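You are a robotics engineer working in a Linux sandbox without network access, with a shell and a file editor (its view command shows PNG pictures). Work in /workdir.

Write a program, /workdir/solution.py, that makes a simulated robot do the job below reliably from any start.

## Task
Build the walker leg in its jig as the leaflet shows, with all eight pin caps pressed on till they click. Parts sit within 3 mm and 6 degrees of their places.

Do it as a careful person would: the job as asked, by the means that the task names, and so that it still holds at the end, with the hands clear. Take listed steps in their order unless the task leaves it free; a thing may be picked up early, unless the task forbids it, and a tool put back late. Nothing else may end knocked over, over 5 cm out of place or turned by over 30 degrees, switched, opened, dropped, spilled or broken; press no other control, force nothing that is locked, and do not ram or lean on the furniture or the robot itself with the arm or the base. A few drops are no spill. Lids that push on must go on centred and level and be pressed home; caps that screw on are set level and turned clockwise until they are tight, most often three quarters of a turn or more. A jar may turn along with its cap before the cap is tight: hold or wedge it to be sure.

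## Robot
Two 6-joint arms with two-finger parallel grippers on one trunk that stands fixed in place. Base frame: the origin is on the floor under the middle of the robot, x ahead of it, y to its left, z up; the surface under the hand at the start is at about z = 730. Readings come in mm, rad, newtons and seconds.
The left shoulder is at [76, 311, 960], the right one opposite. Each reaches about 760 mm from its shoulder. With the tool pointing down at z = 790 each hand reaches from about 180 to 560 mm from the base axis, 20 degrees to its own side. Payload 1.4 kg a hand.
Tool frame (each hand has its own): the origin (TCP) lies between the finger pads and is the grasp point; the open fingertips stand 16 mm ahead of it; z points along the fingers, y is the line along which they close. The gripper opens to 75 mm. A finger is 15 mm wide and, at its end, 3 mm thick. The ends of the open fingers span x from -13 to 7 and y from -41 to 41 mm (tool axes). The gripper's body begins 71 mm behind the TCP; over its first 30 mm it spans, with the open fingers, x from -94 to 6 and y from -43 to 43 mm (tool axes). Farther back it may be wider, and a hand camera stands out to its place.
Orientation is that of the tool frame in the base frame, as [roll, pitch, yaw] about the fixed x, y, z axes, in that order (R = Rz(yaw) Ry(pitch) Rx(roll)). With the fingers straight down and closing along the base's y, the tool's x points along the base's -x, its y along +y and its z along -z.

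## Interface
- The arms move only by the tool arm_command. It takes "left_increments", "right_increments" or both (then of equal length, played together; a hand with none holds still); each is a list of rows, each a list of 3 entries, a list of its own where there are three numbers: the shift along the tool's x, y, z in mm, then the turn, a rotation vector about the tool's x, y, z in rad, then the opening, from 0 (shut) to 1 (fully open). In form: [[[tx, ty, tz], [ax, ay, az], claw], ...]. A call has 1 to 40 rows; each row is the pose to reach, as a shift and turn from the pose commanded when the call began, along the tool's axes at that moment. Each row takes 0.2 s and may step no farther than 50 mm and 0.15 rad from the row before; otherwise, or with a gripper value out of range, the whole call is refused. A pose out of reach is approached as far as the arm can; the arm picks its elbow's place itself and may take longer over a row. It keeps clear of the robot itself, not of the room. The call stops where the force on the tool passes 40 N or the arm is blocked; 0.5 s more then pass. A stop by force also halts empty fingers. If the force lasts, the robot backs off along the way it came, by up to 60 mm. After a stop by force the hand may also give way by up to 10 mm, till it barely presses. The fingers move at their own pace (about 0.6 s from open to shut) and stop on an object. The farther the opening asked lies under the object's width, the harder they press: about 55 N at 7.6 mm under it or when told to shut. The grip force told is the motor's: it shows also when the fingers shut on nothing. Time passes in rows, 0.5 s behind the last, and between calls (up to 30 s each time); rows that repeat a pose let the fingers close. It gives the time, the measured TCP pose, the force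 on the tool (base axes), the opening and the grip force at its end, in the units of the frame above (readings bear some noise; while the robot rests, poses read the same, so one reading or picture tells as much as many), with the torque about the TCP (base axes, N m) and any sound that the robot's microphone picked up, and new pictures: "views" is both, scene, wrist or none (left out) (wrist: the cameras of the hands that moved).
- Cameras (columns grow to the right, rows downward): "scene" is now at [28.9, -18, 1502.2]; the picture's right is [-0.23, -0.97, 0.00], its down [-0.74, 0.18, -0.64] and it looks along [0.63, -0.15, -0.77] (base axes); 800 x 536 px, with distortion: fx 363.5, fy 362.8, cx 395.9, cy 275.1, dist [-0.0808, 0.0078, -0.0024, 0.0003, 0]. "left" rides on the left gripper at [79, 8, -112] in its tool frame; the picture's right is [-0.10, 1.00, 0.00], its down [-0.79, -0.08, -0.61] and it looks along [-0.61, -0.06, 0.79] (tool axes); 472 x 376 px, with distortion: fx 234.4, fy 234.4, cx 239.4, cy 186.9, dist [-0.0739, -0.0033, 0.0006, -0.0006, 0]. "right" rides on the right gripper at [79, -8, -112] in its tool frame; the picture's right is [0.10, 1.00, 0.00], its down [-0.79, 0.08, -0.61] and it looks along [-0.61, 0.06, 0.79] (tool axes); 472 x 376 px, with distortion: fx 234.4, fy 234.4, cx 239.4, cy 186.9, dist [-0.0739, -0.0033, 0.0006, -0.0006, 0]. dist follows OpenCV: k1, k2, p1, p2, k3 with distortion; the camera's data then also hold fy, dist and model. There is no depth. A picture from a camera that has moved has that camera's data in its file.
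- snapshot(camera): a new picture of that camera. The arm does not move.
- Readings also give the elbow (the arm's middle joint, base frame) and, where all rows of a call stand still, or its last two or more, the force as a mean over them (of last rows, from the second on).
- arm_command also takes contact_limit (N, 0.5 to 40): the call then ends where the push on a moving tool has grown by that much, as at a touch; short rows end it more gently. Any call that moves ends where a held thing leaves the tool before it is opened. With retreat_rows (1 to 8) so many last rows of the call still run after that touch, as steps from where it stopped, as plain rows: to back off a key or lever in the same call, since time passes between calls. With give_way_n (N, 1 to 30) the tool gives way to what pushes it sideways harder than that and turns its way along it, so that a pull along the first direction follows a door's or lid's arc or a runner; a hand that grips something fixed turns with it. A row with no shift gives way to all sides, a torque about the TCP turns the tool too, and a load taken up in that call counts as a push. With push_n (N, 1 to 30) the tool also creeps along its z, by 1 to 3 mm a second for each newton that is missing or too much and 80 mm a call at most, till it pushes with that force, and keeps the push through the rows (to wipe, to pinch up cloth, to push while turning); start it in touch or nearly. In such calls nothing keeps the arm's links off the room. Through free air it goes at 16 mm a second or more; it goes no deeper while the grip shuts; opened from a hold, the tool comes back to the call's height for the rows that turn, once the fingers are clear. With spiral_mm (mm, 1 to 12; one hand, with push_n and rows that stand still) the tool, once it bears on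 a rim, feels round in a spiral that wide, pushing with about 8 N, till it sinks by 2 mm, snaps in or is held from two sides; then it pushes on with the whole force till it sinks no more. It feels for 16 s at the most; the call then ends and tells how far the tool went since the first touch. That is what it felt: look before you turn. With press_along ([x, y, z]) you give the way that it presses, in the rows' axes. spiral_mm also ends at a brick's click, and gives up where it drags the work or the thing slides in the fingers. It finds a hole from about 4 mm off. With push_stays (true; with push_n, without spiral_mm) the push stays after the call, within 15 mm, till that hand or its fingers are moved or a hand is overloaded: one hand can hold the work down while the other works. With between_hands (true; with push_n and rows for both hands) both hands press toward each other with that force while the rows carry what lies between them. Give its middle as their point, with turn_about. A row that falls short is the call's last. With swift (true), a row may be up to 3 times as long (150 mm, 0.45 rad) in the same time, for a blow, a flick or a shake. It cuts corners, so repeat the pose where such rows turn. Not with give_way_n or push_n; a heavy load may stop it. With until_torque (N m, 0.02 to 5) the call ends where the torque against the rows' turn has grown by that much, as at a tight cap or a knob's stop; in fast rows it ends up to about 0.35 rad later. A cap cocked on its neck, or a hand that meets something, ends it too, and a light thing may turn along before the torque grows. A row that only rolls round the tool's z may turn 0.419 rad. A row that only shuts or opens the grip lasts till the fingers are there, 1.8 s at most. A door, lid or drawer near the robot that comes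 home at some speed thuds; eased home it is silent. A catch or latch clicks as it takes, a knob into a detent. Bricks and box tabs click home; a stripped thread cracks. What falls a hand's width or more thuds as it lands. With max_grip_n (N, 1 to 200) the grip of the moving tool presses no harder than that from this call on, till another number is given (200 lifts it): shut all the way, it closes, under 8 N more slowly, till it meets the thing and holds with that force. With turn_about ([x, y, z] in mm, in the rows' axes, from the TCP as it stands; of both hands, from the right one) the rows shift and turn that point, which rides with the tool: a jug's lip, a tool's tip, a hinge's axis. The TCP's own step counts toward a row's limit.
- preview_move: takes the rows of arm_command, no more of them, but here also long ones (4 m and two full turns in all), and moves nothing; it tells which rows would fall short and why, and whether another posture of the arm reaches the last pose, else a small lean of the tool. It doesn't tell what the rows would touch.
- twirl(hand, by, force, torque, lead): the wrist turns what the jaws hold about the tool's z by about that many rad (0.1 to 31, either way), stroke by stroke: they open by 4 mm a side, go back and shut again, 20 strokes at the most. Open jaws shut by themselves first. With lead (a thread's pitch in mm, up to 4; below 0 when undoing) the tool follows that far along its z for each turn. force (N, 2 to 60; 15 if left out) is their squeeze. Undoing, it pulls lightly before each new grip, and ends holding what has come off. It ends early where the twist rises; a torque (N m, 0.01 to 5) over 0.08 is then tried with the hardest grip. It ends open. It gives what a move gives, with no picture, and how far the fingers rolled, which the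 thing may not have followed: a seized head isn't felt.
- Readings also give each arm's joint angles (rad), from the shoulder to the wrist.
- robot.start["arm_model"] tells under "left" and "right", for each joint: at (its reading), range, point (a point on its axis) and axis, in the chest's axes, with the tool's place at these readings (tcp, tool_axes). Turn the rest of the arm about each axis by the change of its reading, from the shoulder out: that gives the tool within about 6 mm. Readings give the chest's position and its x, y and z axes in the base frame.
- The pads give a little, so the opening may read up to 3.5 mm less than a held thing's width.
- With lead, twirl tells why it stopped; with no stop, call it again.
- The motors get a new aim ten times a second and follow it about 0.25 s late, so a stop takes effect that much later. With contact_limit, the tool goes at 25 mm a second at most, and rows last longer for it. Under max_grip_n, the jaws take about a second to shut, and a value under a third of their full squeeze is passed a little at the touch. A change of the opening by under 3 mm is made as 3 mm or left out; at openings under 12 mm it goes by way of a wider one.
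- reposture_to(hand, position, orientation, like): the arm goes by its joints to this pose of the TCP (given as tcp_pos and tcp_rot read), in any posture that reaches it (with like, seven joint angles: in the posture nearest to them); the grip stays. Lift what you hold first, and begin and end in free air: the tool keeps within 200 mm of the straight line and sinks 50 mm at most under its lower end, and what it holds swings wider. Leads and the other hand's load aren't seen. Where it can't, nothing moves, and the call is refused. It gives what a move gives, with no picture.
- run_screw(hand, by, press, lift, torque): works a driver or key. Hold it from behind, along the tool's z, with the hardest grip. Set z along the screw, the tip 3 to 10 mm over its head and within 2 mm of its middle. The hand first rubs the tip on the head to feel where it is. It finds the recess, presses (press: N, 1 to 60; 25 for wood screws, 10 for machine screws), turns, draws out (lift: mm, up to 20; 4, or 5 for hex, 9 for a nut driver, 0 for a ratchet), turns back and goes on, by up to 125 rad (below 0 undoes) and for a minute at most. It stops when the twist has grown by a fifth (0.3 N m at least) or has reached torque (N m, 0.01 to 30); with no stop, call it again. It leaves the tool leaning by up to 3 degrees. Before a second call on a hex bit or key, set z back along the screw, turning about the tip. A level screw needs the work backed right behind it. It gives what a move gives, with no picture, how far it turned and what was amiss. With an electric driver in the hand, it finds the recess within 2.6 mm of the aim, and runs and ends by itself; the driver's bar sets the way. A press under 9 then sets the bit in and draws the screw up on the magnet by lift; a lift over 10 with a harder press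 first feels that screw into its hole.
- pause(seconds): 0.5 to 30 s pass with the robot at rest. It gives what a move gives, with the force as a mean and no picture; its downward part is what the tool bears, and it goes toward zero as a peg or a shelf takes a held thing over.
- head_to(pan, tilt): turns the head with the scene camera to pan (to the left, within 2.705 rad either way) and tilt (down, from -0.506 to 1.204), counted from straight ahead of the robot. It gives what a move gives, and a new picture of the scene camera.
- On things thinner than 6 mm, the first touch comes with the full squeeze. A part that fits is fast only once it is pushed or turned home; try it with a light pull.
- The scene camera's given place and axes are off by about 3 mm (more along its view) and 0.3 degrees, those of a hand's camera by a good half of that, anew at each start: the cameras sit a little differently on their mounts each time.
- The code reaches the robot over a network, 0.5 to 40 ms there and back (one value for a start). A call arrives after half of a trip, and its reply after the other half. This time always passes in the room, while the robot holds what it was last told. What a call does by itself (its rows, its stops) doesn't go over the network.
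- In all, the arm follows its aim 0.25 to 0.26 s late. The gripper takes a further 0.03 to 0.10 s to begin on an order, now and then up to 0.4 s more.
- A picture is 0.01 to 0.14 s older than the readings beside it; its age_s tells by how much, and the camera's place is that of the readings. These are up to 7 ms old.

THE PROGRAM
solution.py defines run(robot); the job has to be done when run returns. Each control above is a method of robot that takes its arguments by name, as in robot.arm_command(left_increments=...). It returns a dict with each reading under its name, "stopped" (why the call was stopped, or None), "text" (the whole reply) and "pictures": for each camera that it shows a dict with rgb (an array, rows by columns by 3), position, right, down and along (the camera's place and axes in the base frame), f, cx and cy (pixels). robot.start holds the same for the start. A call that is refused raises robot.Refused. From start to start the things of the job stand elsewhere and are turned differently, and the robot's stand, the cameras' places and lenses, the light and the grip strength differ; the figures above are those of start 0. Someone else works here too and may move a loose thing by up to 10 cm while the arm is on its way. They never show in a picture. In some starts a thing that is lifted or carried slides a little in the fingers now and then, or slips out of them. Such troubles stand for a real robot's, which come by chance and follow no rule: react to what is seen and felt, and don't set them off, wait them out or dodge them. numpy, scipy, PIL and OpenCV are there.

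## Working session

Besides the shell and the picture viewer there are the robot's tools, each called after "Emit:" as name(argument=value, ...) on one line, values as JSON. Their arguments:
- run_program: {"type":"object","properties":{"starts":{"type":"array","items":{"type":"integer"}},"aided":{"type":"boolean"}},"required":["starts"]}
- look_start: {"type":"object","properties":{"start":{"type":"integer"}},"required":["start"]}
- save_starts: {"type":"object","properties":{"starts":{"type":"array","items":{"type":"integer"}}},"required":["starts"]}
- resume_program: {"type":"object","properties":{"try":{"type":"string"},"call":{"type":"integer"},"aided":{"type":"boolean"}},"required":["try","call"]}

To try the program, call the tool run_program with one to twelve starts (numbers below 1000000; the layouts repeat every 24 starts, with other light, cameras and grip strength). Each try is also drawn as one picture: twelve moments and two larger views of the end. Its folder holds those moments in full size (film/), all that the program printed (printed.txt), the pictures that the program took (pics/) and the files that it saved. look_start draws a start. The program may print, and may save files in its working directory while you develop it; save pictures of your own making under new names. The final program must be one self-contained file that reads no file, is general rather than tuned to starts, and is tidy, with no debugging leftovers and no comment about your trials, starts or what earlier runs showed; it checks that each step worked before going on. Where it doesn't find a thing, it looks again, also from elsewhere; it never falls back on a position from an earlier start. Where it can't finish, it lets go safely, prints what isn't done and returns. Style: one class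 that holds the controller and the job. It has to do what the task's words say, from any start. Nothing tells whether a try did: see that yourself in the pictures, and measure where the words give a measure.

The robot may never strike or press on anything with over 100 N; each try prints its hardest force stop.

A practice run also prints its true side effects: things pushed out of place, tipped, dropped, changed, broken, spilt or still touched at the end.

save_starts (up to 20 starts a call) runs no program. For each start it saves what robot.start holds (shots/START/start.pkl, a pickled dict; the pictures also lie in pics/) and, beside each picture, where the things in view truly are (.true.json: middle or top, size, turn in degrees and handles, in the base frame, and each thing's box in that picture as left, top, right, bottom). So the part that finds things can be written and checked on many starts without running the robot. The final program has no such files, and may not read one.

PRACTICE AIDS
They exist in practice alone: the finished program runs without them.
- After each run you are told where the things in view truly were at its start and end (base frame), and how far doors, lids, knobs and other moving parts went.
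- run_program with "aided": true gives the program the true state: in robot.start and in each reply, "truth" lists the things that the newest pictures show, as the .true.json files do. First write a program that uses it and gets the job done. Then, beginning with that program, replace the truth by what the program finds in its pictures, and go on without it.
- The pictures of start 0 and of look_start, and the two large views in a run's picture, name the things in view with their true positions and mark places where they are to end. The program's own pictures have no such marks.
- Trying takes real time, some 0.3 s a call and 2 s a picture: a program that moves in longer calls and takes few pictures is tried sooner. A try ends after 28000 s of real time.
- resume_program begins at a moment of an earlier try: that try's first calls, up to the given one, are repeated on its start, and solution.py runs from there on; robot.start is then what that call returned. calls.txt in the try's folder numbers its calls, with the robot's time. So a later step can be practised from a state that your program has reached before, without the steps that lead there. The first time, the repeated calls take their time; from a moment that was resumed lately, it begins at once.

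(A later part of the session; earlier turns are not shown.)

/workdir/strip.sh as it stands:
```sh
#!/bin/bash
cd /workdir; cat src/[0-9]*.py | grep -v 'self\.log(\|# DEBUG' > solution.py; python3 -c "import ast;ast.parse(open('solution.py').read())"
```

```bash
cd /workdir && ./strip.sh && cp solution.py final_v2.py && wc solution.py && awk 'length>120' solution.py | wc -l && python3 -m pyflakes solution.py 2>&1 | head; sed -n 1,420p solution.py
```

```text
  2159  14876 112824 solution.py
0
python3.13: No module named pyflakes
"""Builds the walker leg in its jig: blocks, sole, links and pin caps, in the leaflet's order.

The head camera finds the board, the jig and likely places of the parts. Each arm learns its own errors by looking
at the jig. A part is then made out with a hand's camera by fitting its shape to the picture's edges, picked up,
turned or handed over by way of the board if need be, guided into its seat by sight, and checked there.

Lengths are in mm, angles in rad. Poses are 4 x 4 matrices in the base frame unless said otherwise.
"""
import re
from types import SimpleNamespace as Record

import cv2
import numpy as np
from scipy.spatial.transform import Rotation

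X, Y, Z = np.eye(3)
HEADINGS = np.arange(24) * np.pi / 12
TABLE, BOARD = 730.0, 742.0
BOARD_SIZE, JIG_SIZE = np.array([700.0, 320.0]), np.array([300.0, 118.0])


# ---------------------------------------------------------------- rigid motions

def rot(v):
    """The rotation matrix of a rotation vector."""
    return cv2.Rodrigues(np.asarray(v, float))[0]


def about(axis, angle):
    """Rotations about a coordinate axis (0, 1, 2), for one angle or an array of them."""
    R = np.zeros(np.shape(angle) + (3, 3))
    i, j = (axis + 1) % 3, (axis + 2) % 3
    R[..., axis, axis] = 1
    R[..., i, i] = R[..., j, j] = np.cos(angle)
    R[..., j, i] = np.sin(angle)
    R[..., i, j] = -R[..., j, i]
    return R


def pose(p=(0, 0, 0), R=np.eye(3)):
    T = np.zeros(np.broadcast_shapes(np.shape(p)[:-1], np.shape(R)[:-2]) + (4, 4))
    T[..., :3, :3], T[..., :3, 3], T[..., 3, 3] = R, p, 1
    return T


def inv(T):
    R = np.swapaxes(T[..., :3, :3], -1, -2)
    return pose(-(R @ T[..., :3, 3:])[..., 0], R)


def apply(T, points):
    """Points (n x 3) moved by one pose or by each of many."""
    return np.asarray(points, float) @ np.swapaxes(T[..., :3, :3], -1, -2) + T[..., None, :3, 3]


def shifted(T, d):
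    return pose(T[..., :3, 3] + d, T[..., :3, :3])


def nudged(T, d):
    """T shifted by d[:3] and turned about its own origin by d[3:], both in the outer axes."""
    return pose(T[:3, 3] + d[:3], rot(d[3:]) @ T[:3, :3])


def gap(A, B):
    """The nudge that takes A to B."""
    return np.r_[B[:3, 3] - A[:3, 3], Rotation.from_matrix(B[:3, :3] @ A[:3, :3].T).as_rotvec()]


def norm(v):
    return np.linalg.norm(v, axis=-1)


def unit(v):
    return v / np.maximum(norm(v), 1e-9)[..., None]


def grid(*axes):
    """All combinations of the values, one to a row."""
    return np.stack(np.meshgrid(*axes, indexing='ij'), -1).reshape(-1, len(axes))


def batches(rows, size):
    return np.array_split(rows, len(rows) // size + 1)


# ---------------------------------------------------------------- the arm

LIMITS = np.array([[-2.583, -1.535, 0.4, -1.535, 0.035, -2.059], [3.019, 2.059, 2.95, 1.535, 3.106, 2.059]])
WRIST = np.array([-44, 0, -166.3])
UPPER_ARM, FOREARM = 264.0, np.hypot(245, 60)
STICTION = np.array([2.3, 9.0, 7.0, 6.0, 4.5, 3.5]) * 1e-3
STIFFNESS = np.array([80, 80, 80, 11, 12, 12.0])
SHOULDER_PLAY = 2.5e-3
OPEN = 75.0
STRETCHED = 0.8  # with its elbow bent less than this, an arm strays from its readings while it moves


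def shoulder(side):
    return np.array([60, 300 * side, 960.0])


def chain(side, q):
    """The tool's pose for six joint angles, and a point on each joint's axis and that axis."""
    q = np.moveaxis(q, -1, 0)
    steps = (((0, 0, 0), 2, -side, q[0]), ((20, 0, 0), 1, 1, q[1]), ((0, 0, UPPER_ARM), 1, 1, q[2] - np.pi / 2),
             ((245, 0, 60), 1, 1, q[3]), ((74, 0, 0), 2, side, q[4] - np.pi / 2), ((0, 0, 0), 0, -side, q[5]))
    p, R, points, axes = shoulder(side), np.eye(3), [], []
    for offset, axis, sense, angle in steps:
        p = p + R @ np.array(offset, float)
        R = R @ about(axis, sense * angle)
        points.append(p)
        axes.append(sense * R[..., axis])
    R = R @ about(1, np.pi / 2)
    return pose(p - R @ WRIST, R), points, axes


def forward(side, q):
    return chain(side, q)[0]


def inverse(side, T):
    """Joint angles for tool poses; where a pose is too far, those of the stretched arm."""
    w = T[..., :3, 3] + T[..., :3, :3] @ WRIST - shoulder(side)
    heading = np.arctan2(w[..., 1], w[..., 0])
    R = about(2, -heading) @ T[..., :3, :3]
    swing, dip = np.arcsin(np.clip(R[..., 1, 2], -1, 1)), np.arctan2(-R[..., 2, 2], R[..., 0, 2])
    x = np.swapaxes(about(1, dip) @ about(2, swing), -1, -2) @ R[..., :1]
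    out, up = norm(w[..., :2]) - 20 - 74 * np.cos(dip), w[..., 2] + 74 * np.sin(dip)
    d = np.clip(np.hypot(out, up), 20, UPPER_ARM + FOREARM - 0.01)
    lift = np.arctan2(out, up) - np.arccos((UPPER_ARM ** 2 + d * d - FOREARM ** 2) / (2 * UPPER_ARM * d))
    bend = np.arccos((d * d - UPPER_ARM ** 2 - FOREARM ** 2) / (2 * UPPER_ARM * FOREARM)) + np.arctan2(60, 245)
    return np.stack([-side * heading, lift, bend, dip - lift - bend + np.pi / 2, np.pi / 2 + side * swing,
                     -side * np.arctan2(x[..., 1, 0], -x[..., 2, 0])], -1)


def gravity(side, q):
    """Rough torque of the arm's weight on each joint, in tens of N m."""
    T, points, axes = chain(side, q)
    centres = [(points[j] + points[j + 1]) / 2 for j in (1, 2, 3)] + [points[4] + 75 * T[:3, 2]]
    loads = list(zip(centres, (13.7, 9.8, 4.4, 9.8), (1, 2, 3, 5)))
    return np.array([sum(w * (a[1] * (c - p)[0] - a[0] * (c - p)[1]) for c, w, last in loads if j <= last)
                     for j, (p, a) in enumerate(zip(points, axes))]) / 1e4


def leverage(side, q, point):
    """The joints' torques, in N m, for each newton that the tool exerts at a point."""
    _, points, axes = chain(side, q)
    return np.cross(axes, point - np.array(points)) / 1000


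def reach_margin(q):
    """How far the joint nearest to its limit is from it."""
    return np.minimum(q - LIMITS[0], LIMITS[1] - q).min(-1)


def stretch(q):
    """A measure of how far an arm is stretched, of which a row may change one unit."""
    return (np.maximum(STRETCHED + 0.1 - q[..., 2], 0) / 0.1) ** 2


def slant(side, T):
    """A nudge for each mm of height over T that keeps all joints turning one way, so their friction stays the same."""
    ways = np.c_[np.tile(unit(Z - T[2, 1] * T[:3, 1]), (27, 1)), 1.2e-3 * grid(*[(-1, 0, 1)] * 3)]
    near, far = (inverse(side, np.array([nudged(T, height * way) for way in ways])) for height in (10, 45))
    steady = (np.abs(near - inverse(side, T)) / STICTION).min(1)
    return ways[(steady + 20 * np.minimum(reach_margin(far) - 0.12, 0)).argmax()]


def tool_turn(heading, pitch=0.0, roll=0.0):
    """Fingers down, the camera on the side opposite the heading; pitch leans the fingers toward the heading."""
    return about(2, heading) @ about(1, -np.asarray(pitch)) @ about(0, roll) @ np.diag([-1.0, 1.0, -1.0])


def trunk_gap(T):
    """Rough room between the hand and the bar that carries the arms."""
    p = apply(T, [(0, 0, 0), (87, 0, -121), (-44, 0, -110), (-94, 0, -70), WRIST])
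    return (np.hypot(np.maximum(p[..., 0] - 150, 0), p[..., 2] - 850) - [63, 35, 89, 66, 60]).min(-1)


def trunk_hides(eye, point):
    """Whether that bar may stand between a camera and a point."""
    share = np.clip((eye[..., 2] - 876) / (eye[..., 2] - point[..., 2]), 0, 1)
    return eye[..., 0] + share * (point - eye)[..., 0] < 166


# What is estimated of each arm: joint offsets, joint sag under weight, the stand, the camera's mount,
# and a rest of error at the tool that holds only near the present posture.
OFFSET, SAG, STAND, MOUNT, REST = slice(0, 6), slice(6, 12), slice(12, 18), slice(18, 24), slice(24, 30)
ERROR_MEAN = np.r_[np.zeros(6), np.radians([0, 0.4, 0.7, 2, 4, 0]), np.zeros(18)]
ERROR_SPREAD = np.r_[np.radians([1.5, 1.5, 1.5, 3, 3, 3, 1e-3, 0.3, 0.4, 1.2, 2, 1e-3]), 7, 7, 5, np.radians([0.7] * 3),
                     [1.3] * 3, np.radians([0.2] * 3), [0.45] * 3, np.radians([0.12] * 3)]


def stand(side, error):
    """The motion that takes an arm's nominal base to its true one."""
    return nudged(pose(shoulder(side)), error[STAND]) @ pose(-shoulder(side))


def true_tool(side, q, error, load):
    """Where the tool truly stands at these joint readings."""
    return nudged(stand(side, error) @ forward(side, q + error[OFFSET] + error[SAG] * load), error[REST])


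def joints_for(side, T, error, load=0.0):
    """The joint readings at which the tool truly stands at T."""
    T = pose(T[..., :3, 3] - error[REST][:3], rot(-error[REST][3:]) @ T[..., :3, :3])
    return inverse(side, inv(stand(side, error)) @ T) - error[OFFSET] - error[SAG] * load


# A finger's outline in the tool's x and z, and how thick it is along z.
FINGER = np.array([(7, -71), (7, 16), (-4.5, 16), (-27, -11), (-53, -35), (-75, -48), (-92, -53), (-94, -71)], float)


def thickness(z):
    return np.interp(z, [-71, -60, -9, 6, 16], [28, 27, 6.5, 3.3, 2])


def along(line, step):
    """Points along a polyline, at most a step apart."""
    return np.vstack([np.linspace(a, b, int(norm(b - a) / step) + 2) for a, b in zip(line, line[1:])])


def fingers(width, outline):
    """Points on both faces of both fingers, in the tool's frame, at an opening."""
    x, z = outline.T
    return np.vstack([np.c_[x, side * (width / 2 + share * thickness(z)), z] for side in (-1, 1) for share in (0, 1)])


FINGER_END = along(np.array([(7, -20), (7, 16), (-4.5, 16), (-27, -11)]), 4)
FINGER_ROOT = np.vstack([along(np.array([(7, -35), (7, -71)]), 18), along(FINGER[3:], 18)[1:]])
HAND_BODY = np.vstack([grid([-94, -69, -44, -19, 6], [-48, -24, 0, 24, 48], [-71]),
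                       grid([74], [-20, 0, 20], [-116]), grid([89], [-20, 0, 20], [-106]),
                       grid([101], [-20, 0, 20], [-122]), grid([30, 55], [0], [-116])])


# ---------------------------------------------------------------- shapes

def circle(x, y, r, n=24):
    a = np.arange(n) * 2 * np.pi / n
    return np.c_[x + 1.004 * r * np.cos(a), y + 1.004 * r * np.sin(a)]


def outline(*corners):
    """A polygon; a corner given with a third number is rounded with that radius."""
    points = []
    for i, corner in enumerate(corners):
        p = np.array(corner[:2], float)
        if len(corner) == 2:
            points.append(p)
            continue
        a, b = unit(corners[i - 1][:2] - p), unit(corners[(i + 1) % len(corners)][:2] - p)
        points += [p + corner[2] * (a * (1 - np.sin(t)) + b * (1 - np.cos(t))) for t in np.linspace(0, np.pi / 2, 6)]
    return np.array(points)


def rounded(x, y, r):
    return outline((-x, -y, r), (x, -y, r), (x, y, r), (-x, y, r))


def chamfered(x, y, c):
    return outline((c - x, -y), (x, -y), (x, y), (c - x, y), (-x, y - c), (-x, c - y))


def shape(prisms, marks=(), step=2.0, tone=0):
    """Edge samples of a body made of prisms (rings, bottom, top, weight) with drawn marks (ring, height).

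    The first ring of a prism is its outside, the others are holes. With tone, the top is known to be
    darker than the floors of the holes and brighter than the walls.
    """
    rows = []

    def edge(a, b, left, right, sharp, weight, tones=(0, 0)):
        length = norm(b - a)
        n = max(1, int(length / step + 0.37))
        share = weight * min(1, length / n / step)
        rows.extend(np.r_[a + u * (b - a), (b - a) / length, left, right, sharp, share, tones]
                    for u in (np.arange(n) + 0.5) / n)

    for rings, bottom, top, weight in prisms:
        for hole, ring in enumerate(rings if weight else ()):
            ends = np.roll(ring, -1, 0)
            normals = np.cross(np.c_[unit(ends - ring), np.zeros(len(ring))], Z)
            for a, b, n, before in zip(ring, ends, normals, np.roll(normals, 1, 0)):
                edge(np.r_[a, top], np.r_[b, top], n, Z, True, weight, (-tone, tone * (hole > 0)))
                edge(np.r_[a, bottom], np.r_[b, bottom], n, -Z, True, weight, (tone, 0))
                edge(np.r_[a, bottom], np.r_[a, top], n, before, n @ before < 0.85, weight)
    for ring, z in marks:
        for a, b in zip(ring, np.roll(ring, -1, 0)):
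            edge(np.r_[a, z], np.r_[b, z], Z, Z, True, 1)
    A = np.array(rows)
    walls = [(np.vstack(rings), np.vstack([np.roll(r, -1, 0) for r in rings]), bottom, top)
             for rings, bottom, top, _ in prisms]
    corners = [np.vstack([np.c_[rings[0], np.full(len(rings[0]), z)] for z in (bottom, top)])
               for rings, bottom, top, _ in prisms]
    return Record(points=A[:, :3], tangents=A[:, 3:6], left=A[:, 6:9], right=A[:, 9:12], sharp=A[:, 12] > 0,
                  weights=A[:, 13], tones=A[:, 14:], walls=walls, corners=corners, hull=np.vstack(corners))


def block(ring, pins, marks=()):
    """A block with its pins."""
    return shape([([ring], 0, 16, 1)] + [([circle(x, y, 3, 16)], 16, 30.7, 0.4) for x, y in pins], marks)


def link(span):
    """A link whose holes are a span apart."""
    a = np.linspace(-np.pi / 2, np.pi / 2, 11)
    end = np.c_[span / 2 + 7 * np.cos(a), 7 * np.sin(a)]
    return shape([([np.vstack([end, -end])] + [circle(x, 0, 3.5, 16)[::-1] for x in (-span / 2, span / 2)], 0, 8, 1)])


# The leg as the leaflet shows it, in the jig's frame.
POCKET_FLOOR, JIG_TOP, BLOCK_TOP, LINK_TOP = 13.0, 18.0, 29.0, 37.0
SEATS = {'hip': (-102.5, -11), 'knee': (-4, 15), 'foot': (106, 1.5), 'sole': (126, 2)}
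PINS = {'hip': [(13.5, -17), (13.5, 17)], 'knee': [(-15, -17), (-15, 17), (15, -17), (15, 17)],
        'foot': [(-9, -29.5), (-9, 4.5)]}
FOOT_POCKET = outline((85.5, -38.5, 3), (125.7, -38.5), (125.7, -40.9), (135.9, -40.9), (135.9, 44.9), (125.7, 44.9),
                      (125.7, 41.5), (118.7, 41.5), (108.1, 16.5), (85.5, 16.5, 3))
POCKETS = [chamfered(25, 27.5, 9.3) + SEATS['hip'], rounded(26.5, 27.5, 6.7) + SEATS['knee'], FOOT_POCKET]
SHAPES = {
    'board': shape([([rounded(*BOARD_SIZE / 2, 1)], TABLE - BOARD, 0, 1)], step=5),
    'jig': shape([([rounded(150, 59, 6)] + [ring[::-1] for ring in POCKETS], POCKET_FLOOR, JIG_TOP, 1),
                  ([rounded(150, 59, 6)], 0, POCKET_FLOOR, 0)], step=3, tone=1),
    'hip': block(chamfered(24.5, 27, 9), PINS['hip'], [(circle(-9.5, 0, 8), 16)]),
    'knee': block(rounded(26, 27, 6), PINS['knee'], [(circle(0, 0, 8), 16)]),
    'foot': block(outline((-20, -39.5, 3), (20, -39.5, 3), (20, -19.3), (10.6, -23.05), (10.6, -1.95), (20, -5.7),
                          (20, 39.5), (13, 39.5), (2.3, 14.5), (-20, 14.5, 3)), PINS['foot']),
    'sole': shape([([outline((0.4, -42), (9, -42, 2), (9, 42, 2), (0.4, 42),
                             (0.4, -7), (-9, -3), (-9, -23), (0.4, -19))], 0, 16, 1)]),
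    'thigh': link(np.hypot(70, 26)),
    'shin': link(np.hypot(86, 26)),
    'cap': shape([([circle(0, 0, 6.8)], 0, 11.3, 1)], step=1.0),
}


# ---------------------------------------------------------------- fitting shapes to pictures

SIGHT = unit(np.array([-0.36, 0, 0.93]))  # a line of sight that passes the fingers, in the tool's axes


def heightened(rgb):
    """The picture with more contrast between grey and green, for dark parts differ from the board in little else."""
    green = cv2.GaussianBlur(np.float32(rgb) @ np.float32([-0.5, 1, -0.5]), (0, 0), 0.6)
    return rgb + np.clip(green, -6, 26)[..., None] * np.float32([-0.6, 1.2, -0.6])


def make_view(picture):
    """A picture with its camera's data; 'free' marks the pixels that may be used."""
    U, _, V = np.linalg.svd(np.c_[picture['right'], picture['down'], picture['along']])
    rgb = np.ascontiguousarray(picture['rgb'], np.uint8)
    free = np.zeros(rgb.shape[:2], bool)
    free[3:-3, 3:-3] = True
    return Record(rgb=rgb, image=heightened(rgb), free=free, T=pose(picture['position'], U @ V), maps=None,
                  f=np.array([picture['f'], picture.get('fy', picture['f'])]),
                  c=np.array([picture['cx'], picture['cy']]),
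                  dist=np.array(picture.get('dist', np.zeros(5)), float))


def project(view, points):
    """The pixels at which points appear."""
    p = (points - view.T[:3, 3]) @ view.T[:3, :3]
    x, y = np.moveaxis(np.clip(p[..., :2] / np.maximum(p[..., 2:], 1e-3), -5, 5), -1, 0)
    r = np.minimum(x * x + y * y, 2.2)
    k1, k2, p1, p2, k3 = view.dist
    g = 1 + r * (k1 + r * (k2 + r * k3))
    return np.stack([x * g + 2 * p1 * x * y + p2 * (r + 2 * x * x),
                     y * g + p1 * (r + 2 * y * y) + 2 * p2 * x * y], -1) * view.f + view.c


def rays(view, pixels):
    """The directions in which pixels look."""
    K = np.array([[view.f[0], 0, view.c[0]], [0, view.f[1], view.c[1]], [0, 0, 1]])
    a = cv2.undistortPoints(np.asarray(pixels, float).reshape(-1, 1, 2), K, view.dist)[:, 0]
    return unit(np.c_[a, np.ones(len(a))]) @ view.T[:3, :3].T


def at(image, pixels):
    """The image's values at the nearest pixels."""
    u, v = np.moveaxis(np.round(pixels).astype(int), -1, 0)
    return image[np.clip(v, 0, image.shape[0] - 1), np.clip(u, 0, image.shape[1] - 1)]


def fill(image, polygon, value=1):
    cv2.fillPoly(image, [np.round(np.clip(polygon, -4000, 4000) * 16).astype(np.int32)], value, shift=4)


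def convex(points):
    return cv2.convexHull(np.asarray(points, np.float32))[:, 0]


def disc(radius):
    return cv2.getStructuringElement(cv2.MORPH_ELLIPSE, (2 * radius + 1, 2 * radius + 1))


def mask_hand(view, tool, width, margin):
    """Takes the fingers and the gripper's body out of a hand camera's free pixels."""
    mask = np.zeros(view.free.shape, np.uint8)
    for side in (0, 1):
        for (x0, z0), (x1, z1) in zip(FINGER[2:], FINGER[3:]):
            piece = fingers(width, np.array([(7, z0), (x0, z0), (x1, z1), (7, z1)])).reshape(2, -1, 3)[side]
            fill(mask, convex(project(view, apply(tool, piece))))
    fill(mask, convex(project(view, apply(tool, grid([-94, 7], [-66, 0, 66], [-66, -150])))))
    view.free &= cv2.dilate(mask, disc(margin)) == 0


def hidden(body, points, eye):
    """Which of the points the body hides from the eye (all in the body's frame)."""
    far = norm(eye - points)
    D = (eye - points) / far[:, None]
    rise = np.where(np.abs(D[:, 2]) < 1e-6, 1e-6, D[:, 2])
    out = np.zeros(len(points), bool)
    for A, B, bottom, top in body.walls:
        t0, t1 = (bottom + 0.05 - points[:, 2]) / rise, (top - 0.05 - points[:, 2]) / rise
        enter, leave = np.maximum(np.minimum(t0, t1), 0.6), np.minimum(np.maximum(t0, t1), far)
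        c = (A.min(0) + A.max(0)) / 2
        miss = np.abs(D[:, 0] * (c[1] - points[:, 1]) - D[:, 1] * (c[0] - points[:, 0]))
        k = np.flatnonzero((leave > enter) & (miss <= norm(A - c).max() * norm(D[:, :2])) & ~out)
        if not len(k):
            continue
        p, d = points[k, :2], D[k, :2]
```

```bash
cd /workdir && sed -n 420,900p solution.py
```

```text
        p, d = points[k, :2], D[k, :2]
        n = np.c_[-d[:, 1], d[:, 0]]
        a, b = (n @ ends.T - (n * p).sum(1)[:, None] for ends in (A, B))
        i, j = np.nonzero((a > 0) != (b > 0))
        crossing = A[j] + (B[j] - A[j]) * (a[i, j] / (a[i, j] - b[i, j]))[:, None]
        t = ((crossing - p[i]) * d[i]).sum(1) / (d[i] ** 2).sum(1)
        before = np.bincount(i, t < enter[k][i], len(k))
        within = np.bincount(i, (t >= enter[k][i]) & (t <= leave[k][i]), len(k))
        out[k] = (before % 2 == 1) | (within > 0)
    return out


def seen_edges(view, bodies, others=()):
    """The edge samples of the bodies, each a (shape, pose), that the camera sees past them and the others."""
    rows = []
    for body, T in bodies:
        to_eye = apply(inv(T), [view.T[:3, 3]]) - body.points
        left, right = (body.left * to_eye).sum(1) > 0, (body.right * to_eye).sum(1) > 0
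        k = (left != right) | (left & right & body.sharp)
        rows.append(np.c_[apply(T, body.points[k]), body.tangents[k] @ T[:3, :3].T, body.weights[k],
                          np.where(left[k], body.tones[k, 0], body.tones[k, 1])])
    edges = np.vstack(rows)
    edges = edges[((edges[:, :3] - view.T[:3, 3]) @ view.T[:3, 2] > 20) & at(view.free, project(view, edges[:, :3]))]
    for body, T in [*bodies, *others]:
        edges = edges[~hidden(body, apply(inv(T), edges[:, :3]), apply(inv(T), [view.T[:3, 3]])[0])]
    return edges


def trace(view, edges, motion):
    """Moved edge samples: their places, pixels, normals in the picture and weights."""
    points = apply(motion, edges[:, :3])
    pixels = project(view, points)
    t = project(view, points + 0.1 * edges[:, 3:6] @ motion[:3, :3].T) - pixels
    return points, pixels, unit(np.c_[-t[:, 1], t[:, 0]]), edges[:, 6] * np.minimum(1, 15 * norm(t))


def find_edges(view, pixels, normals, reach, tones):
    """Offset along the normal and strength of the likeliest edge near each pixel."""
    s = np.arange(-np.ceil(reach) - 2, np.ceil(reach) + 2.1, 0.5)
    line = (pixels[:, None] + s[:, None] * normals[:, None]).astype(np.float32)
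    aside = np.c_[normals[:, 1], -normals[:, 0]].astype(np.float32)[:, None]
    profile = sum(cv2.remap(view.image, line + a * aside, None, cv2.INTER_CUBIC, borderMode=cv2.BORDER_REPLICATE)
                  for a in (-1, 0, 1)) / 3
    slope = (profile[:, 3:] + profile[:, 2:-1] / 2 - profile[:, 1:-2] / 2 - profile[:, :-3]) / 1.75
    g, s = norm(slope), (s[3:] + s[:-3]) / 2
    peak = (g[:, 1:-1] >= g[:, :-2]) & (g[:, 1:-1] > g[:, 2:]) & (slope[:, 1:-1].sum(2) * tones[:, None] >= 0)
    score = peak * np.sqrt(np.maximum(g[:, 1:-1] - 3, 0)) * np.exp(-0.5 * (s[1:-1] / (0.7 * reach)) ** 2)
    i, j = np.arange(len(g)), score.argmax(1) + 1
    offset = s[j] + 0.25 * (g[i, j - 1] - g[i, j + 1]) / np.minimum(g[i, j - 1] - 2 * g[i, j] + g[i, j + 1], -1e-6)
    before, after = profile[i, j - 1].mean(1), profile[i, j + 4].mean(1)
    offset -= 0.35 * (before - after) / (before + after + 1)  # bright areas bleed into dark ones
    found = score[i, j - 1] > 0
    return offset * found, g[i, j] * found


def belief(shift, turn, axes=np.eye(3)):
    """Information on a nudge, from its spreads along and about the given axes."""
    A = np.kron(np.eye(2), axes)
    return A @ np.diag(np.r_[np.broadcast_to(shift, 3), np.broadcast_to(turn, 3)] ** -2.0) @ A.T


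FINE, COARSE = (3, 2, 2, 1.5, 1.5), (8, 6, 5, 4, 3, 2, 2, 1.5, 1.5)


def fit(view, bodies, T, prior, reaches=FINE, others=(), start=None):
    """Fits a rigid group of (shape, pose in the group) to the picture's edges, held to T by the prior.

    Gives the pose, the share of its edges that were found there, their number and the information won.
    """
    expected, T = T, T if start is None else start
    for i, reach in enumerate(reaches):
        if i % 3 == 0:
            edges, back = seen_edges(view, [(body, T @ inner) for body, inner in bodies], others), inv(T)
        if len(edges) < 8:
            return Record(T=T, score=0.0, all_round=0.0, count=0.0, info=prior)
        points, pixels, normals, weights = trace(view, edges, T @ back)
        offset, strength = find_edges(view, pixels, normals, reach, edges[:, 7])
        G = np.stack([((project(view, points + 0.1 * axis) - pixels) * normals).sum(1) * 10 for axis in (X, Y, Z)], 1)
        J = np.c_[G, np.cross(points - T[:3, 3], G)]
        trust, step, pull = weights * strength ** 2 / (strength ** 2 + 150), np.zeros(6), prior @ gap(T, expected)
        for _ in range(3):
            w = trust / (1 + ((offset - J @ step) / (0.25 * reach)) ** 2)
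            info = J.T @ (J * w[:, None]) + prior
            step = np.linalg.solve(info, J.T @ (w * offset) + pull)
        T = nudged(T, step)
    hits = trust * np.exp(-0.5 * ((offset - J @ step) / 0.6) ** 2)
    outward = normals * np.sign((normals * (pixels - pixels.mean(0))).sum(1))[:, None]
    side = np.round(np.arctan2(outward[:, 1], outward[:, 0]) * 3 / np.pi).astype(int) % 6
    evenly = 1 / (np.bincount(side, weights)[side] + 4)
    return Record(T=T, score=hits.sum() / weights.sum(), all_round=hits @ evenly / (weights @ evenly),
                  count=weights.sum(), info=info)


def best_fit(fits):
    return max(fits, key=lambda found: found.score)


def slide(view, bodies, T, reach):
    """The pose, swung about the camera, whose edges best meet the picture's within so many pixels; and how well."""
    if view.maps is None:
        smooth = cv2.GaussianBlur(view.image, (0, 0), 0.8)
        gx, gy = cv2.Sobel(smooth, -1, 1, 0) / 8, cv2.Sobel(smooth, -1, 0, 1) / 8
        g = [norm(gx * np.cos(a) + gy * np.sin(a)) for a in np.arange(8) * np.pi / 8]
        g = [np.maximum(g[i] - g[i - 4], 0) ** 2 for i in range(8)]
        maps = [cv2.GaussianBlur(np.float32(e / (e + 60) * view.free), (0, 0), 1.0) for e in g]
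        view.maps = np.pad(maps, ((0, 0), (60, 60), (60, 60)))
    edges = seen_edges(view, [(body, T @ inner) for body, inner in bodies])
    if len(edges) < 8:
        return T, 0.0
    _, pixels, normals, weights = trace(view, edges, np.eye(4))
    bins = np.round(np.arctan2(normals[:, 1], normals[:, 0]) * 8 / np.pi).astype(int) % 8
    votes = sum(w * view.maps[b, v - reach:v + reach + 1, u - reach:u + reach + 1]
                for b, (u, v), w in zip(bins, pixels.round().astype(int) + 60, weights))
    middle = np.average(pixels, 0, weights)
    a, b = rays(view, [middle, middle + np.unravel_index(votes.argmax(), votes.shape)[::-1] - reach])
    eye = view.T[:3, 3]
    return pose(eye, rot(np.cross(a, b))) @ pose(-eye) @ T, votes.max() / weights.sum()


# ---------------------------------------------------------------- how the parts can be held and laid down

PAD = np.array([1.0, 0.0, 11.0])


def inside(body, T, points, margin):
    """For each pose in the body's frame, whether a point moved by it lies more than the margin deep in the body."""
    hit = np.zeros(len(T), bool)
    for corners in body.corners:
        plan, bottom, top = np.zeros((480, 480), np.uint8), corners[0, 2], corners[-1, 2]
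        fill(plan, corners[:len(corners) // 2, :2] * 4 + 240)
        plan = (cv2.erode if margin > 0 else cv2.dilate)(plan, disc(round(4 * abs(margin))))
        for k in batches(np.arange(len(T)), 2000):
            p = apply(T[k], points)
            level = (p[..., 2] > bottom + margin) & (p[..., 2] < top - margin)
            hit[k] |= ((at(plan, p[..., :2] * 4 + 240) > 0) & level).any(1)
    return hit


def pinches(body, centre, skew, axis, low, high, penalty=0.0):
    """Tool poses in a part's frame, with widths and costs, that pinch the box from low to high along an axis.

    The fingers are turned out of square with the box by the rotation vector skew.
    """
    low, high, a = np.array(low, float), np.array(high, float), np.eye(3)[axis]
    width, middle, half = (high - low) @ a, (low + high) / 2, (high - low) / 2 * (1 - a)
    face = middle + grid(*[np.linspace(-h, h, int(min(2 * h, 30)) + 1) for h in half])
    whole = np.prod(2 * np.delete(half, axis))
    steps = [np.linspace(-h, h, 7) * min(0.9, 28 / h) if h > 9.5
             else 1.5 * (h > 0) * np.arange(-int(h / 1.5 + 1.4), h / 1.5 + 1.4) for h in half]
    base = np.c_[np.cross(a, np.roll(a, 1)), a, np.roll(a, 1)]
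    R = np.vstack([about(axis, np.arange(48) * np.pi / 24) @ base @ about(2, flip) @ rot(skew) for flip in (0, np.pi)])
    grasps, costs = [], []
    for spot in middle + grid(*map(np.unique, steps)):
        G = pose(spot - R @ PAD, R)
        x, _, z = np.moveaxis([apply(inv(G), face + side * width * a) for side in (-0.5, 0.5)], -1, 0)
        touch = ((z < 16) & (z > -12) & (x < 7) & (x > -4.5 - 0.85 * (16 - z))).all(0)
        share = touch.mean(1) * whole / min(150, 0.75 * whole)
        lever = touch @ face / np.maximum(touch.sum(1), 1)[:, None] - centre
        enough = share > (0.13 if skew.any() else 0.25)
        grasps.append(G[enough])
        costs.append((4 * np.maximum(1 - share, 0) ** 2 + (norm(np.cross(lever, a)) / 16) ** 2)[enough])
    G, width = np.vstack(grasps), width + 12 * norm(skew)
    hits, grazes = (inside(body, G, fingers(width + play, along(FINGER[:5], 3)), margin)
                    for play, margin in ((1, 0.25), (11, -2.5)))
    costs = np.concatenate(costs) + penalty + 3 * grazes + 25 * skew @ skew
    return G[~hits], np.full((~hits).sum(), width), costs[~hits]


def all_pinches(body, centre, boxes, skews=np.zeros((1, 3))):
    return [np.concatenate(a) for a in zip(*[pinches(body, centre, skew, *box) for box in boxes for skew in skews])]


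def swung(grasps, widths, costs, angle):
    """Grasps of a link that stand askew to its length; it swings into line as the fingers close."""
    spots, by_edges = apply(grasps, [PAD])[:, 0], np.abs(grasps[:, 1:2, 1:2]) > 0.7
    R = np.where(by_edges, about(2, angle), about(1, angle))
    return pose(spots, R) @ pose(-spots) @ grasps, widths + 18 * abs(angle), costs + 15 * abs(angle)


def makeshifts(kind):
    """Grasps that are good only for moving a part: on a pin or another narrow place, square to it or not."""
    if kind.makeshifts is None:
        pins = [(axis, (x - 3, y - 3, 17), (x + 3, y + 3, 30))
                for x, y in PINS.get(kind.name, [])[:2] for axis in (0, 1)]
        skews = np.vstack([np.zeros(3)] + [size * about(1, np.arange(8) * np.pi / 4) @ X for size in (0.2, 0.4, 0.6)])
        every = all_pinches(kind.body, kind.centre, pins or kind.boxes, skews)
        if kind.name in ('thigh', 'shin'):
            square = [a[every[2] < 4] for a in every]
            every = [np.concatenate(a) for a in zip(every, swung(*square, -0.28), swung(*square, 0.28))]
        kind.makeshifts = [a[::len(kind.symmetries) // 12 + 1] for a in every]
    return kind.makeshifts


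def resting(body, R):
    """The pose of a body turned by R with its lowest point on the ground and its middle over the origin."""
    p = body.hull @ R.T
    return pose(-np.r_[(p.min(0) + p.max(0))[:2] / 2, p[:, 2].min()], R)


def kind_of(name, centre, boxes, symmetries=(np.eye(3),), lays=(np.eye(3),), sides=(), topples=()):
    """All that is known of a kind of part.

    boxes: where it can be pinched; lays: the attitudes it may be put down in; sides: others that it may be found in;
    topples: further leans, from each of which it falls into the nearest of the lays.
    """
    body, centre = SHAPES[name], np.array(centre, float)
    grasps, widths, costs = all_pinches(body, centre, boxes)
    falls = [(resting(body, R), resting(body, max(lays, key=lambda lay: lay[2] @ R[2])), 2.0 + 3 * np.arccos(R[2, 2]))
             for R in topples]
    return Record(name=name, body=body, centre=centre, boxes=boxes,
                  grasps=grasps, widths=widths, costs=costs, makeshifts=None,
                  radius=norm(body.hull[:, :2]).max(), rests=[resting(body, R) for R in (*lays, *sides)],
                  symmetries=np.array([pose(centre, R) @ pose(-centre) for R in symmetries]),
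                  lays=[(resting(body, R), resting(body, R), 12.0 * (R[2, 2] < 0.5)) for R in lays] + falls)


def catalogue():
    """The kinds of part, by name."""
    quarter, half, upright = np.pi / 2, np.pi, np.eye(3)
    block = dict(lays=[upright] + [about(axis, a) for axis in (0, 1) for a in (-quarter, quarter)],
                 sides=[about(0, half)],
                 topples=[about(axis, a) for axis in (0, 1) for a in (-0.5, -0.25, 0.25, 0.5)])
    kinds = [
        kind_of('hip', (0.5, 0, 8), [(0, (-24.5, -17, 0), (24.5, 17, 16)), (1, (-15, -27, 0), (24, 27, 16))], **block),
        kind_of('knee', (0, 0, 8), [(0, (-26, -20, 0), (26, 20, 16)), (1, (-20, -27, 0), (20, 27, 16))],
                (upright, about(2, half)), **block),
        kind_of('foot', (0, -8, 8), [(0, (-20, -36, 0), (20, -20, 16), 0.3), (0, (-20, -5, 0), (20, 11, 16)),
                                     (1, (-17, -39.5, 0), (1, 14.5, 16))], **block),
        kind_of('sole', (3, -3, 8), [(0, (-9, -22, 0), (9, -4, 16)), (0, (0.4, -2, 0), (9, 38, 16), 0.5),
                                     (1, (-9, -23, 0), (-2, -3, 16), 2), (2, (0.4, -36, 0), (9, 36, 16), 1)],
                lays=(upright, about(1, quarter)), sides=(about(0, half), about(0, -0.21) @ about(1, -quarter)),
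                topples=[about(1, a) for a in (-0.8, -0.4, 0.35, 1.85, 2.1)] + [about(0, a) for a in (-0.25, 0.25)]),
        kind_of('cap', (0, 0, 6), [(1, (-3, -7, 1.5), (3, 7, 12)), (2, (-5, -5, 0), (5, 5, 12), 2)],
                about(2, np.arange(24) * half / 12),
                lays=(upright, about(1, quarter)), topples=[about(axis, a) for axis in (0, 1) for a in (-0.3, 0.3)])]
    for name in ('thigh', 'shin'):
        kinds.append(kind_of(name, (0, 0, 4), [(1, (-36, -7, 0), (36, 7, 8)), (2, (-30, -7, 0), (30, 7, 8), 1)],
                             [upright] + [about(axis, half) for axis in range(3)], sides=(about(0, quarter),),
                             topples=[about(0, a) for a in (-0.85, -0.4, 0.4, 0.85)]
                             + [about(1, a) for a in (-0.25, 0.25)]))
    return {kind.name: kind for kind in kinds}


# ---------------------------------------------------------------- room for the hand

def relief_pixels(points):
    return points[..., :2] + [0, 750]


def relief_of(patches):
    """Maps of the height of what stands on the table, from (outline, height) patches, with wider and wider margins."""
    heights = np.full((1500, 950), TABLE, np.float32)
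    for ring, height in sorted(patches, key=lambda patch: patch[1]):
        fill(heights, relief_pixels(ring), float(height))
    return Record(sharp=cv2.dilate(heights, disc(1)), near=cv2.dilate(heights, disc(4)),
                  blunt=cv2.dilate(heights, np.ones((19, 19), np.uint8)))


def patches_of(body, T):
    """A body's footprints with their heights."""
    if T[2, 2] > 0.995:
        return [(p, p[:, 2].max()) for p in (apply(T, c[len(c) // 2:]) for c in body.corners)]
    return [(convex(p[:, :2]), p[:, 2].max()) for p in (apply(T, c) for c in body.corners)]


def headroom(heights, points):
    """The least height of the points over the ground."""
    ground = at(heights, relief_pixels(points)) if np.ndim(heights) else heights
    return (points[..., 2] - ground).min(-1)


def finger_points(T, width, outline):
    """Points of the fingers' outline for tool poses and openings."""
    sides = np.repeat([-0.5, 0.5], 2 * len(outline))[:, None]
    return apply(T, fingers(0, outline)) + sides * (np.minimum(width, OPEN)[..., None] * T[..., :3, 1])[..., None, :]


def hand_room(relief, T, width):
    """Height of the fingertips, and of the rest of the hand, over what lies below them."""
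    return (headroom(relief.sharp, finger_points(T, width, FINGER_END)),
            np.minimum(headroom(relief.blunt, finger_points(T, width, FINGER_ROOT)),
                       headroom(relief.blunt, apply(T, HAND_BODY))))


def cramped(relief, T, width):
    """Whether fingertips that are a few mm out of place could land on something."""
    return headroom(relief.near, finger_points(T, width, FINGER_END)) < -1


FLAT = Record(sharp=0.0, near=0.0, blunt=0.0)
TIGHT_PLAY, AMPLE_PLAY = 11.0, 18.0  # by how much more than a part's width the fingers open


def room_cost(relief, T, width, slack=0.0, press=0.0):
    """Cost of the closeness of a hand to the things around while it opens from a width.

    slack is room that is granted, and press is how far the arm may yield where the open fingertips touch.
    """
    opened = np.add(hand_room(relief, T, width + TIGHT_PLAY), press)
    tips, body = np.minimum(hand_room(relief, T, width), opened) + slack
    cost = (np.maximum(2.5 - tips, 0) / 1.5) ** 2 + (np.maximum(14 - body, 0) / 7) ** 2
    cost += sum(cramped(relief, shifted(T, slack * Z), width + play) for play in (TIGHT_PLAY, AMPLE_PLAY))
    return np.where((tips > 0.5) & (body > 3.5), cost, np.inf)


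def posture_cost(side, error, T, rise, care=1.0):
    """Cost of the postures that tool poses call for, there and so much higher; infinite where there is none."""
    cost = np.full(T.shape[:-2], np.inf)
    down = T[..., 2, 2] < -0.5
    T = T[down]
    q, above = joints_for(side, T, error, TYPICAL_LOAD), joints_for(side, shifted(T, rise * Z), error, TYPICAL_LOAD)
    margin = np.minimum(reach_margin(q), reach_margin(above) + 0.02)
    trunk = np.min([trunk_gap(shifted(T, share * rise * Z)) for share in (0, 0.5, 1)], 0)
    price = (care * (2.5 * np.arccos(np.minimum(-T[:, 2, 2], 1)) ** 2 + (np.maximum(1.1 - q[:, 2], 0) / 0.5) ** 2)
             + (np.maximum(0.2 - margin, 0) / 0.12) ** 2 + (np.maximum(35 - trunk, 0) / 20) ** 2
             + (np.maximum(q[:, 2] - 2.55, 0) / 0.2) ** 2)
    price += (stretch(q) + stretch(above)) / 8
    cost[down] = np.where((margin > 0.035) & (trunk > -5), price, np.inf)
    return cost


TYPICAL_LOAD = np.array([0, 1.05, 0.45, 0.03, 0, 0])
REGRASP_COST = 6.0
DRAG_FORCE = 3.0
DRAG_SPOTS = {name: np.outer((0, -16, 16, -32, 32), axis) for name, axis in (('thigh', X), ('shin', X), ('sole', Y))}
DRAG_SPOTS['cap'] = np.zeros((1, 3))  # from a part's centre
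STEEPEST_FIT = 0.7  # a hand that leans more than this is a poor judge of a seat, and the part turns in its fingers


def cheapest_of_each_turn(grasps, costs):
    """The numbers of the cheapest grasps, no two of which have the same orientation."""
    order = np.argsort(costs)[:np.isfinite(costs).sum()]
    turns = np.round(grasps[order, :3, 1:3].reshape(-1, 6), 3) + 0.0
    return order[np.sort(np.unique(turns, axis=0, return_index=True)[1])][:40]


def seats_of_leg():
    """Each part's seat in the jig's frame, in the leaflet's order."""
    seats = [(name, pose((*SEATS[name], POCKET_FLOOR))) for name in ('hip', 'knee', 'foot', 'sole')]
    pins = np.vstack([np.add(PINS[name], SEATS[name]) for name in ('hip', 'knee', 'foot')])
    for name, i in (('thigh', 0), ('thigh', 1), ('shin', 4), ('shin', 5)):
        dx, dy = pins[i + 2] - pins[i]
        seats.append((name, pose((*(pins[i] + pins[i + 2]) / 2, BLOCK_TOP), about(2, np.arctan2(dy, dx)))))
    seats += [('cap', pose((*pin, LINK_TOP))) for pin in pins]
    return [Record(name=name, T=T, place=None, aimed=None, unsure=False, tried=[]) for name, T in seats]


# ---------------------------------------------------------------- finding things on the table

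CELL = 2.0
CELLS = grid(np.arange(130, 860, CELL), np.arange(-750, 750, CELL)).reshape(-1, 750, 2)
HUES = {'knee': (0.36, 0.17), 'foot': (0.08, 0.14), 'thigh': (-0.38, 0.17), 'shin': (np.pi, 0.4)}
CREDIBLE = {'hip': 0.52, 'knee': 0.52, 'foot': 0.5, 'sole': 0.36, 'thigh': 0.38, 'shin': 0.38, 'cap': 0.38}
CONVINCING = 0.2  # by so much in all the merits of a part's sightings have to pass what is credible
URGENT = 2.0  # the score of a lead to a part that has strayed, and is to be fetched before more is built round it
FOOTPRINTS = {'hip': (42, 42), 'knee': (42, 42), 'foot': (54, 30), 'sole': (70, 10), 'thigh': (76, 9), 'shin': (90, 9)}


def tints(rgb):
    """Brightness, greenness and warmth of colours, on a logarithmic scale."""
    return np.log(np.float32(rgb) + 8) @ np.float32([(1 / 3, -0.5, 1), (1 / 3, 1, 0), (1 / 3, -0.5, -1)])


def ramp(value, low, high):
    return np.clip((value - low) / (high - low), 0, 1)


def likeness(tint, name):
    """How well tints agree with the colour of a kind of part."""
    vivid = norm(tint[..., 1:])
    if name not in HUES:
        return ramp(vivid, 0.45, 0.25)
    hue, spread = HUES[name]
    off = np.angle((tint[..., 2] + 1j * tint[..., 1]) * np.exp(-1j * hue))
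    return ramp(vivid, 0.3, 0.7) * np.exp(-0.5 * (off / spread) ** 2)


def greenness(tint):
    return ramp(tint[..., 1], 0.07, 0.14) * (np.abs(tint[..., 2]) < 0.4)


def window(board, xy, reach):
    """Cells about a place, in rows along the board's sides."""
    u, v = (np.arange(-r, r + 1, CELL) for r in np.broadcast_to(reach, 2))
    return (xy + grid(u, v) @ board[:2, :2].T).reshape(len(u), len(v), 2)


def from_above(view, cells, z):
    """The picture's tints over the cells at a height, which cells it shows, and their pixels."""
    points = np.dstack([cells, np.full(cells.shape[:2], z)])
    pixels = np.float32(project(view, points))
    shown = at(view.free, pixels) & (unit(points - view.T[:3, 3]) @ view.T[:3, 2] > 0.58)
    return tints(cv2.remap(view.rgb, pixels, None, cv2.INTER_LINEAR)), shown, pixels


def beyond(T, size, xy):
    """How far places lie beyond the sides of a rectangle about a pose, along each of its axes."""
    return np.abs((xy - T[:2, 3]) @ T[:2, :2]) - np.divide(size, 2)


def stencil(size, yaw):
    """The cells that a turned rectangle covers."""
    reach = np.ceil(norm(np.array(size)) / 2 / CELL) * CELL
    line = np.arange(-reach, reach + 1, CELL)
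    depth = -beyond(pose(R=about(2, yaw)), size, grid(line, line))
    return np.float32(ramp(depth, -CELL / 2, CELL / 2).prod(-1)).reshape(len(line), -1)


def covered(weights, kernel):
    """The weight under a stencil, for each place of its middle."""
    return cv2.filter2D(np.float32(weights), -1, kernel, borderType=cv2.BORDER_CONSTANT)


def best_rectangle(weights, size, z):
    """The pose of the rectangle that covers the most weight, and the mean weight under it."""
    def best(yaws):
        sums = [covered(weights, stencil(size, yaw)) for yaw in yaws]
        k = np.argmax([s.max() for s in sums])
        return yaws[k], sums[k]

    yaw, sums = best(best(np.arange(0, np.pi, np.pi / 18))[0] + np.linspace(-0.1, 0.1, 17))
    return pose((*CELLS[sums > sums.max() - 0.5].mean(0), z), about(2, yaw)), sums.max() * CELL ** 2 / np.prod(size)


def levelled(T, z):
    return pose((*T[:2, 3], z), about(2, np.arctan2(T[1, 0], T[0, 0])))


def find_board(view):
    """The green board's pose as the head camera shows it, or None."""
    tint, shown, _ = from_above(view, CELLS, BOARD)
    board, share = best_rectangle((greenness(tint) - 0.3) * shown, BOARD_SIZE, BOARD)
    return board if share > 0.15 else None


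def find_jig(view, board, built):
    """The jig's pose as the head camera shows it, or None."""
    tint, shown, _ = from_above(view, CELLS, BOARD + 10)
    weights = np.where((beyond(board, BOARD_SIZE, CELLS).max(-1) < 0) & shown, 0.6 - greenness(tint), 0)
    T, share = best_rectangle(weights, JIG_SIZE, BOARD)
    prior = belief((5, 5, 0.3), (0.002, 0.002, 0.03))
    found = best_fit(fit(view, built, T @ pose(R=about(2, yaw)), prior, (3, 3) + FINE) for yaw in (0, np.pi))
    return levelled(found.T, BOARD) if share > 0.25 and found.score > 0.2 else None


def silhouette(view, bodies, grow=0):
    """The pixels that the bodies, each a (shape, pose), cover."""
    mask = np.zeros(view.free.shape, np.uint8)
    for body, T in bodies:
        for corners in body.corners:
            lower, upper = np.split(project(view, apply(T, corners)), 2)
            for polygon in (lower, upper, *np.stack([lower, upper, np.roll(upper, 1, 0), np.roll(lower, 1, 0)], 1)):
                fill(mask, polygon)
    return (cv2.dilate if grow > 0 else cv2.erode)(mask, disc(abs(grow))) > 0


def sole_before_foot(view, jig):
    """The pixels in which a seated sole hides the foot's wall; elsewhere its empty seat looks much the same."""
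    sole, foot = (jig @ pose((*SEATS[name], POCKET_FLOOR)) for name in ('sole', 'foot'))
    top = np.zeros(view.free.shape, np.uint8)
    fill(top, project(view, apply(sole, np.split(SHAPES['sole'].hull, 2)[1])))
    return (cv2.erode(top, disc(2)) > 0) & silhouette(view, [(SHAPES['foot'], foot)], -1)


def oddness(tint, shown):
    """How much each cell differs both from its row and from its column, as the long edges of board and table do not."""
    differences = []
    for axis in (0, 1):
        margins = [(48, 48) if i == axis else (0, 0) for i in range(3)]
        padded = np.pad(np.where(shown[..., None], tint, np.inf), margins, constant_values=np.inf)
        line = np.sort([np.take(padded, k + np.arange(tint.shape[axis]), axis) for k in range(0, 97, 6)], 0)
        ground = np.take_along_axis(line, np.isfinite(line).sum(0)[None] // 2 % 17, 0)[0]
        differences.append(norm((tint - ground) * [1, 3, 1]))
    return ramp(np.minimum(*differences), 0.06, 0.22) * shown


def find_leads(view, cells, board, standing, names):
    """Places where a picture suggests loose parts of these kinds, the likeliest first."""
    tint, shown, pixels = from_above(view, cells, BOARD + 7)
    tint = cv2.GaussianBlur(tint, (0, 0), 0.6)
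    shown &= ~at(silhouette(view, standing, 2), pixels)
```

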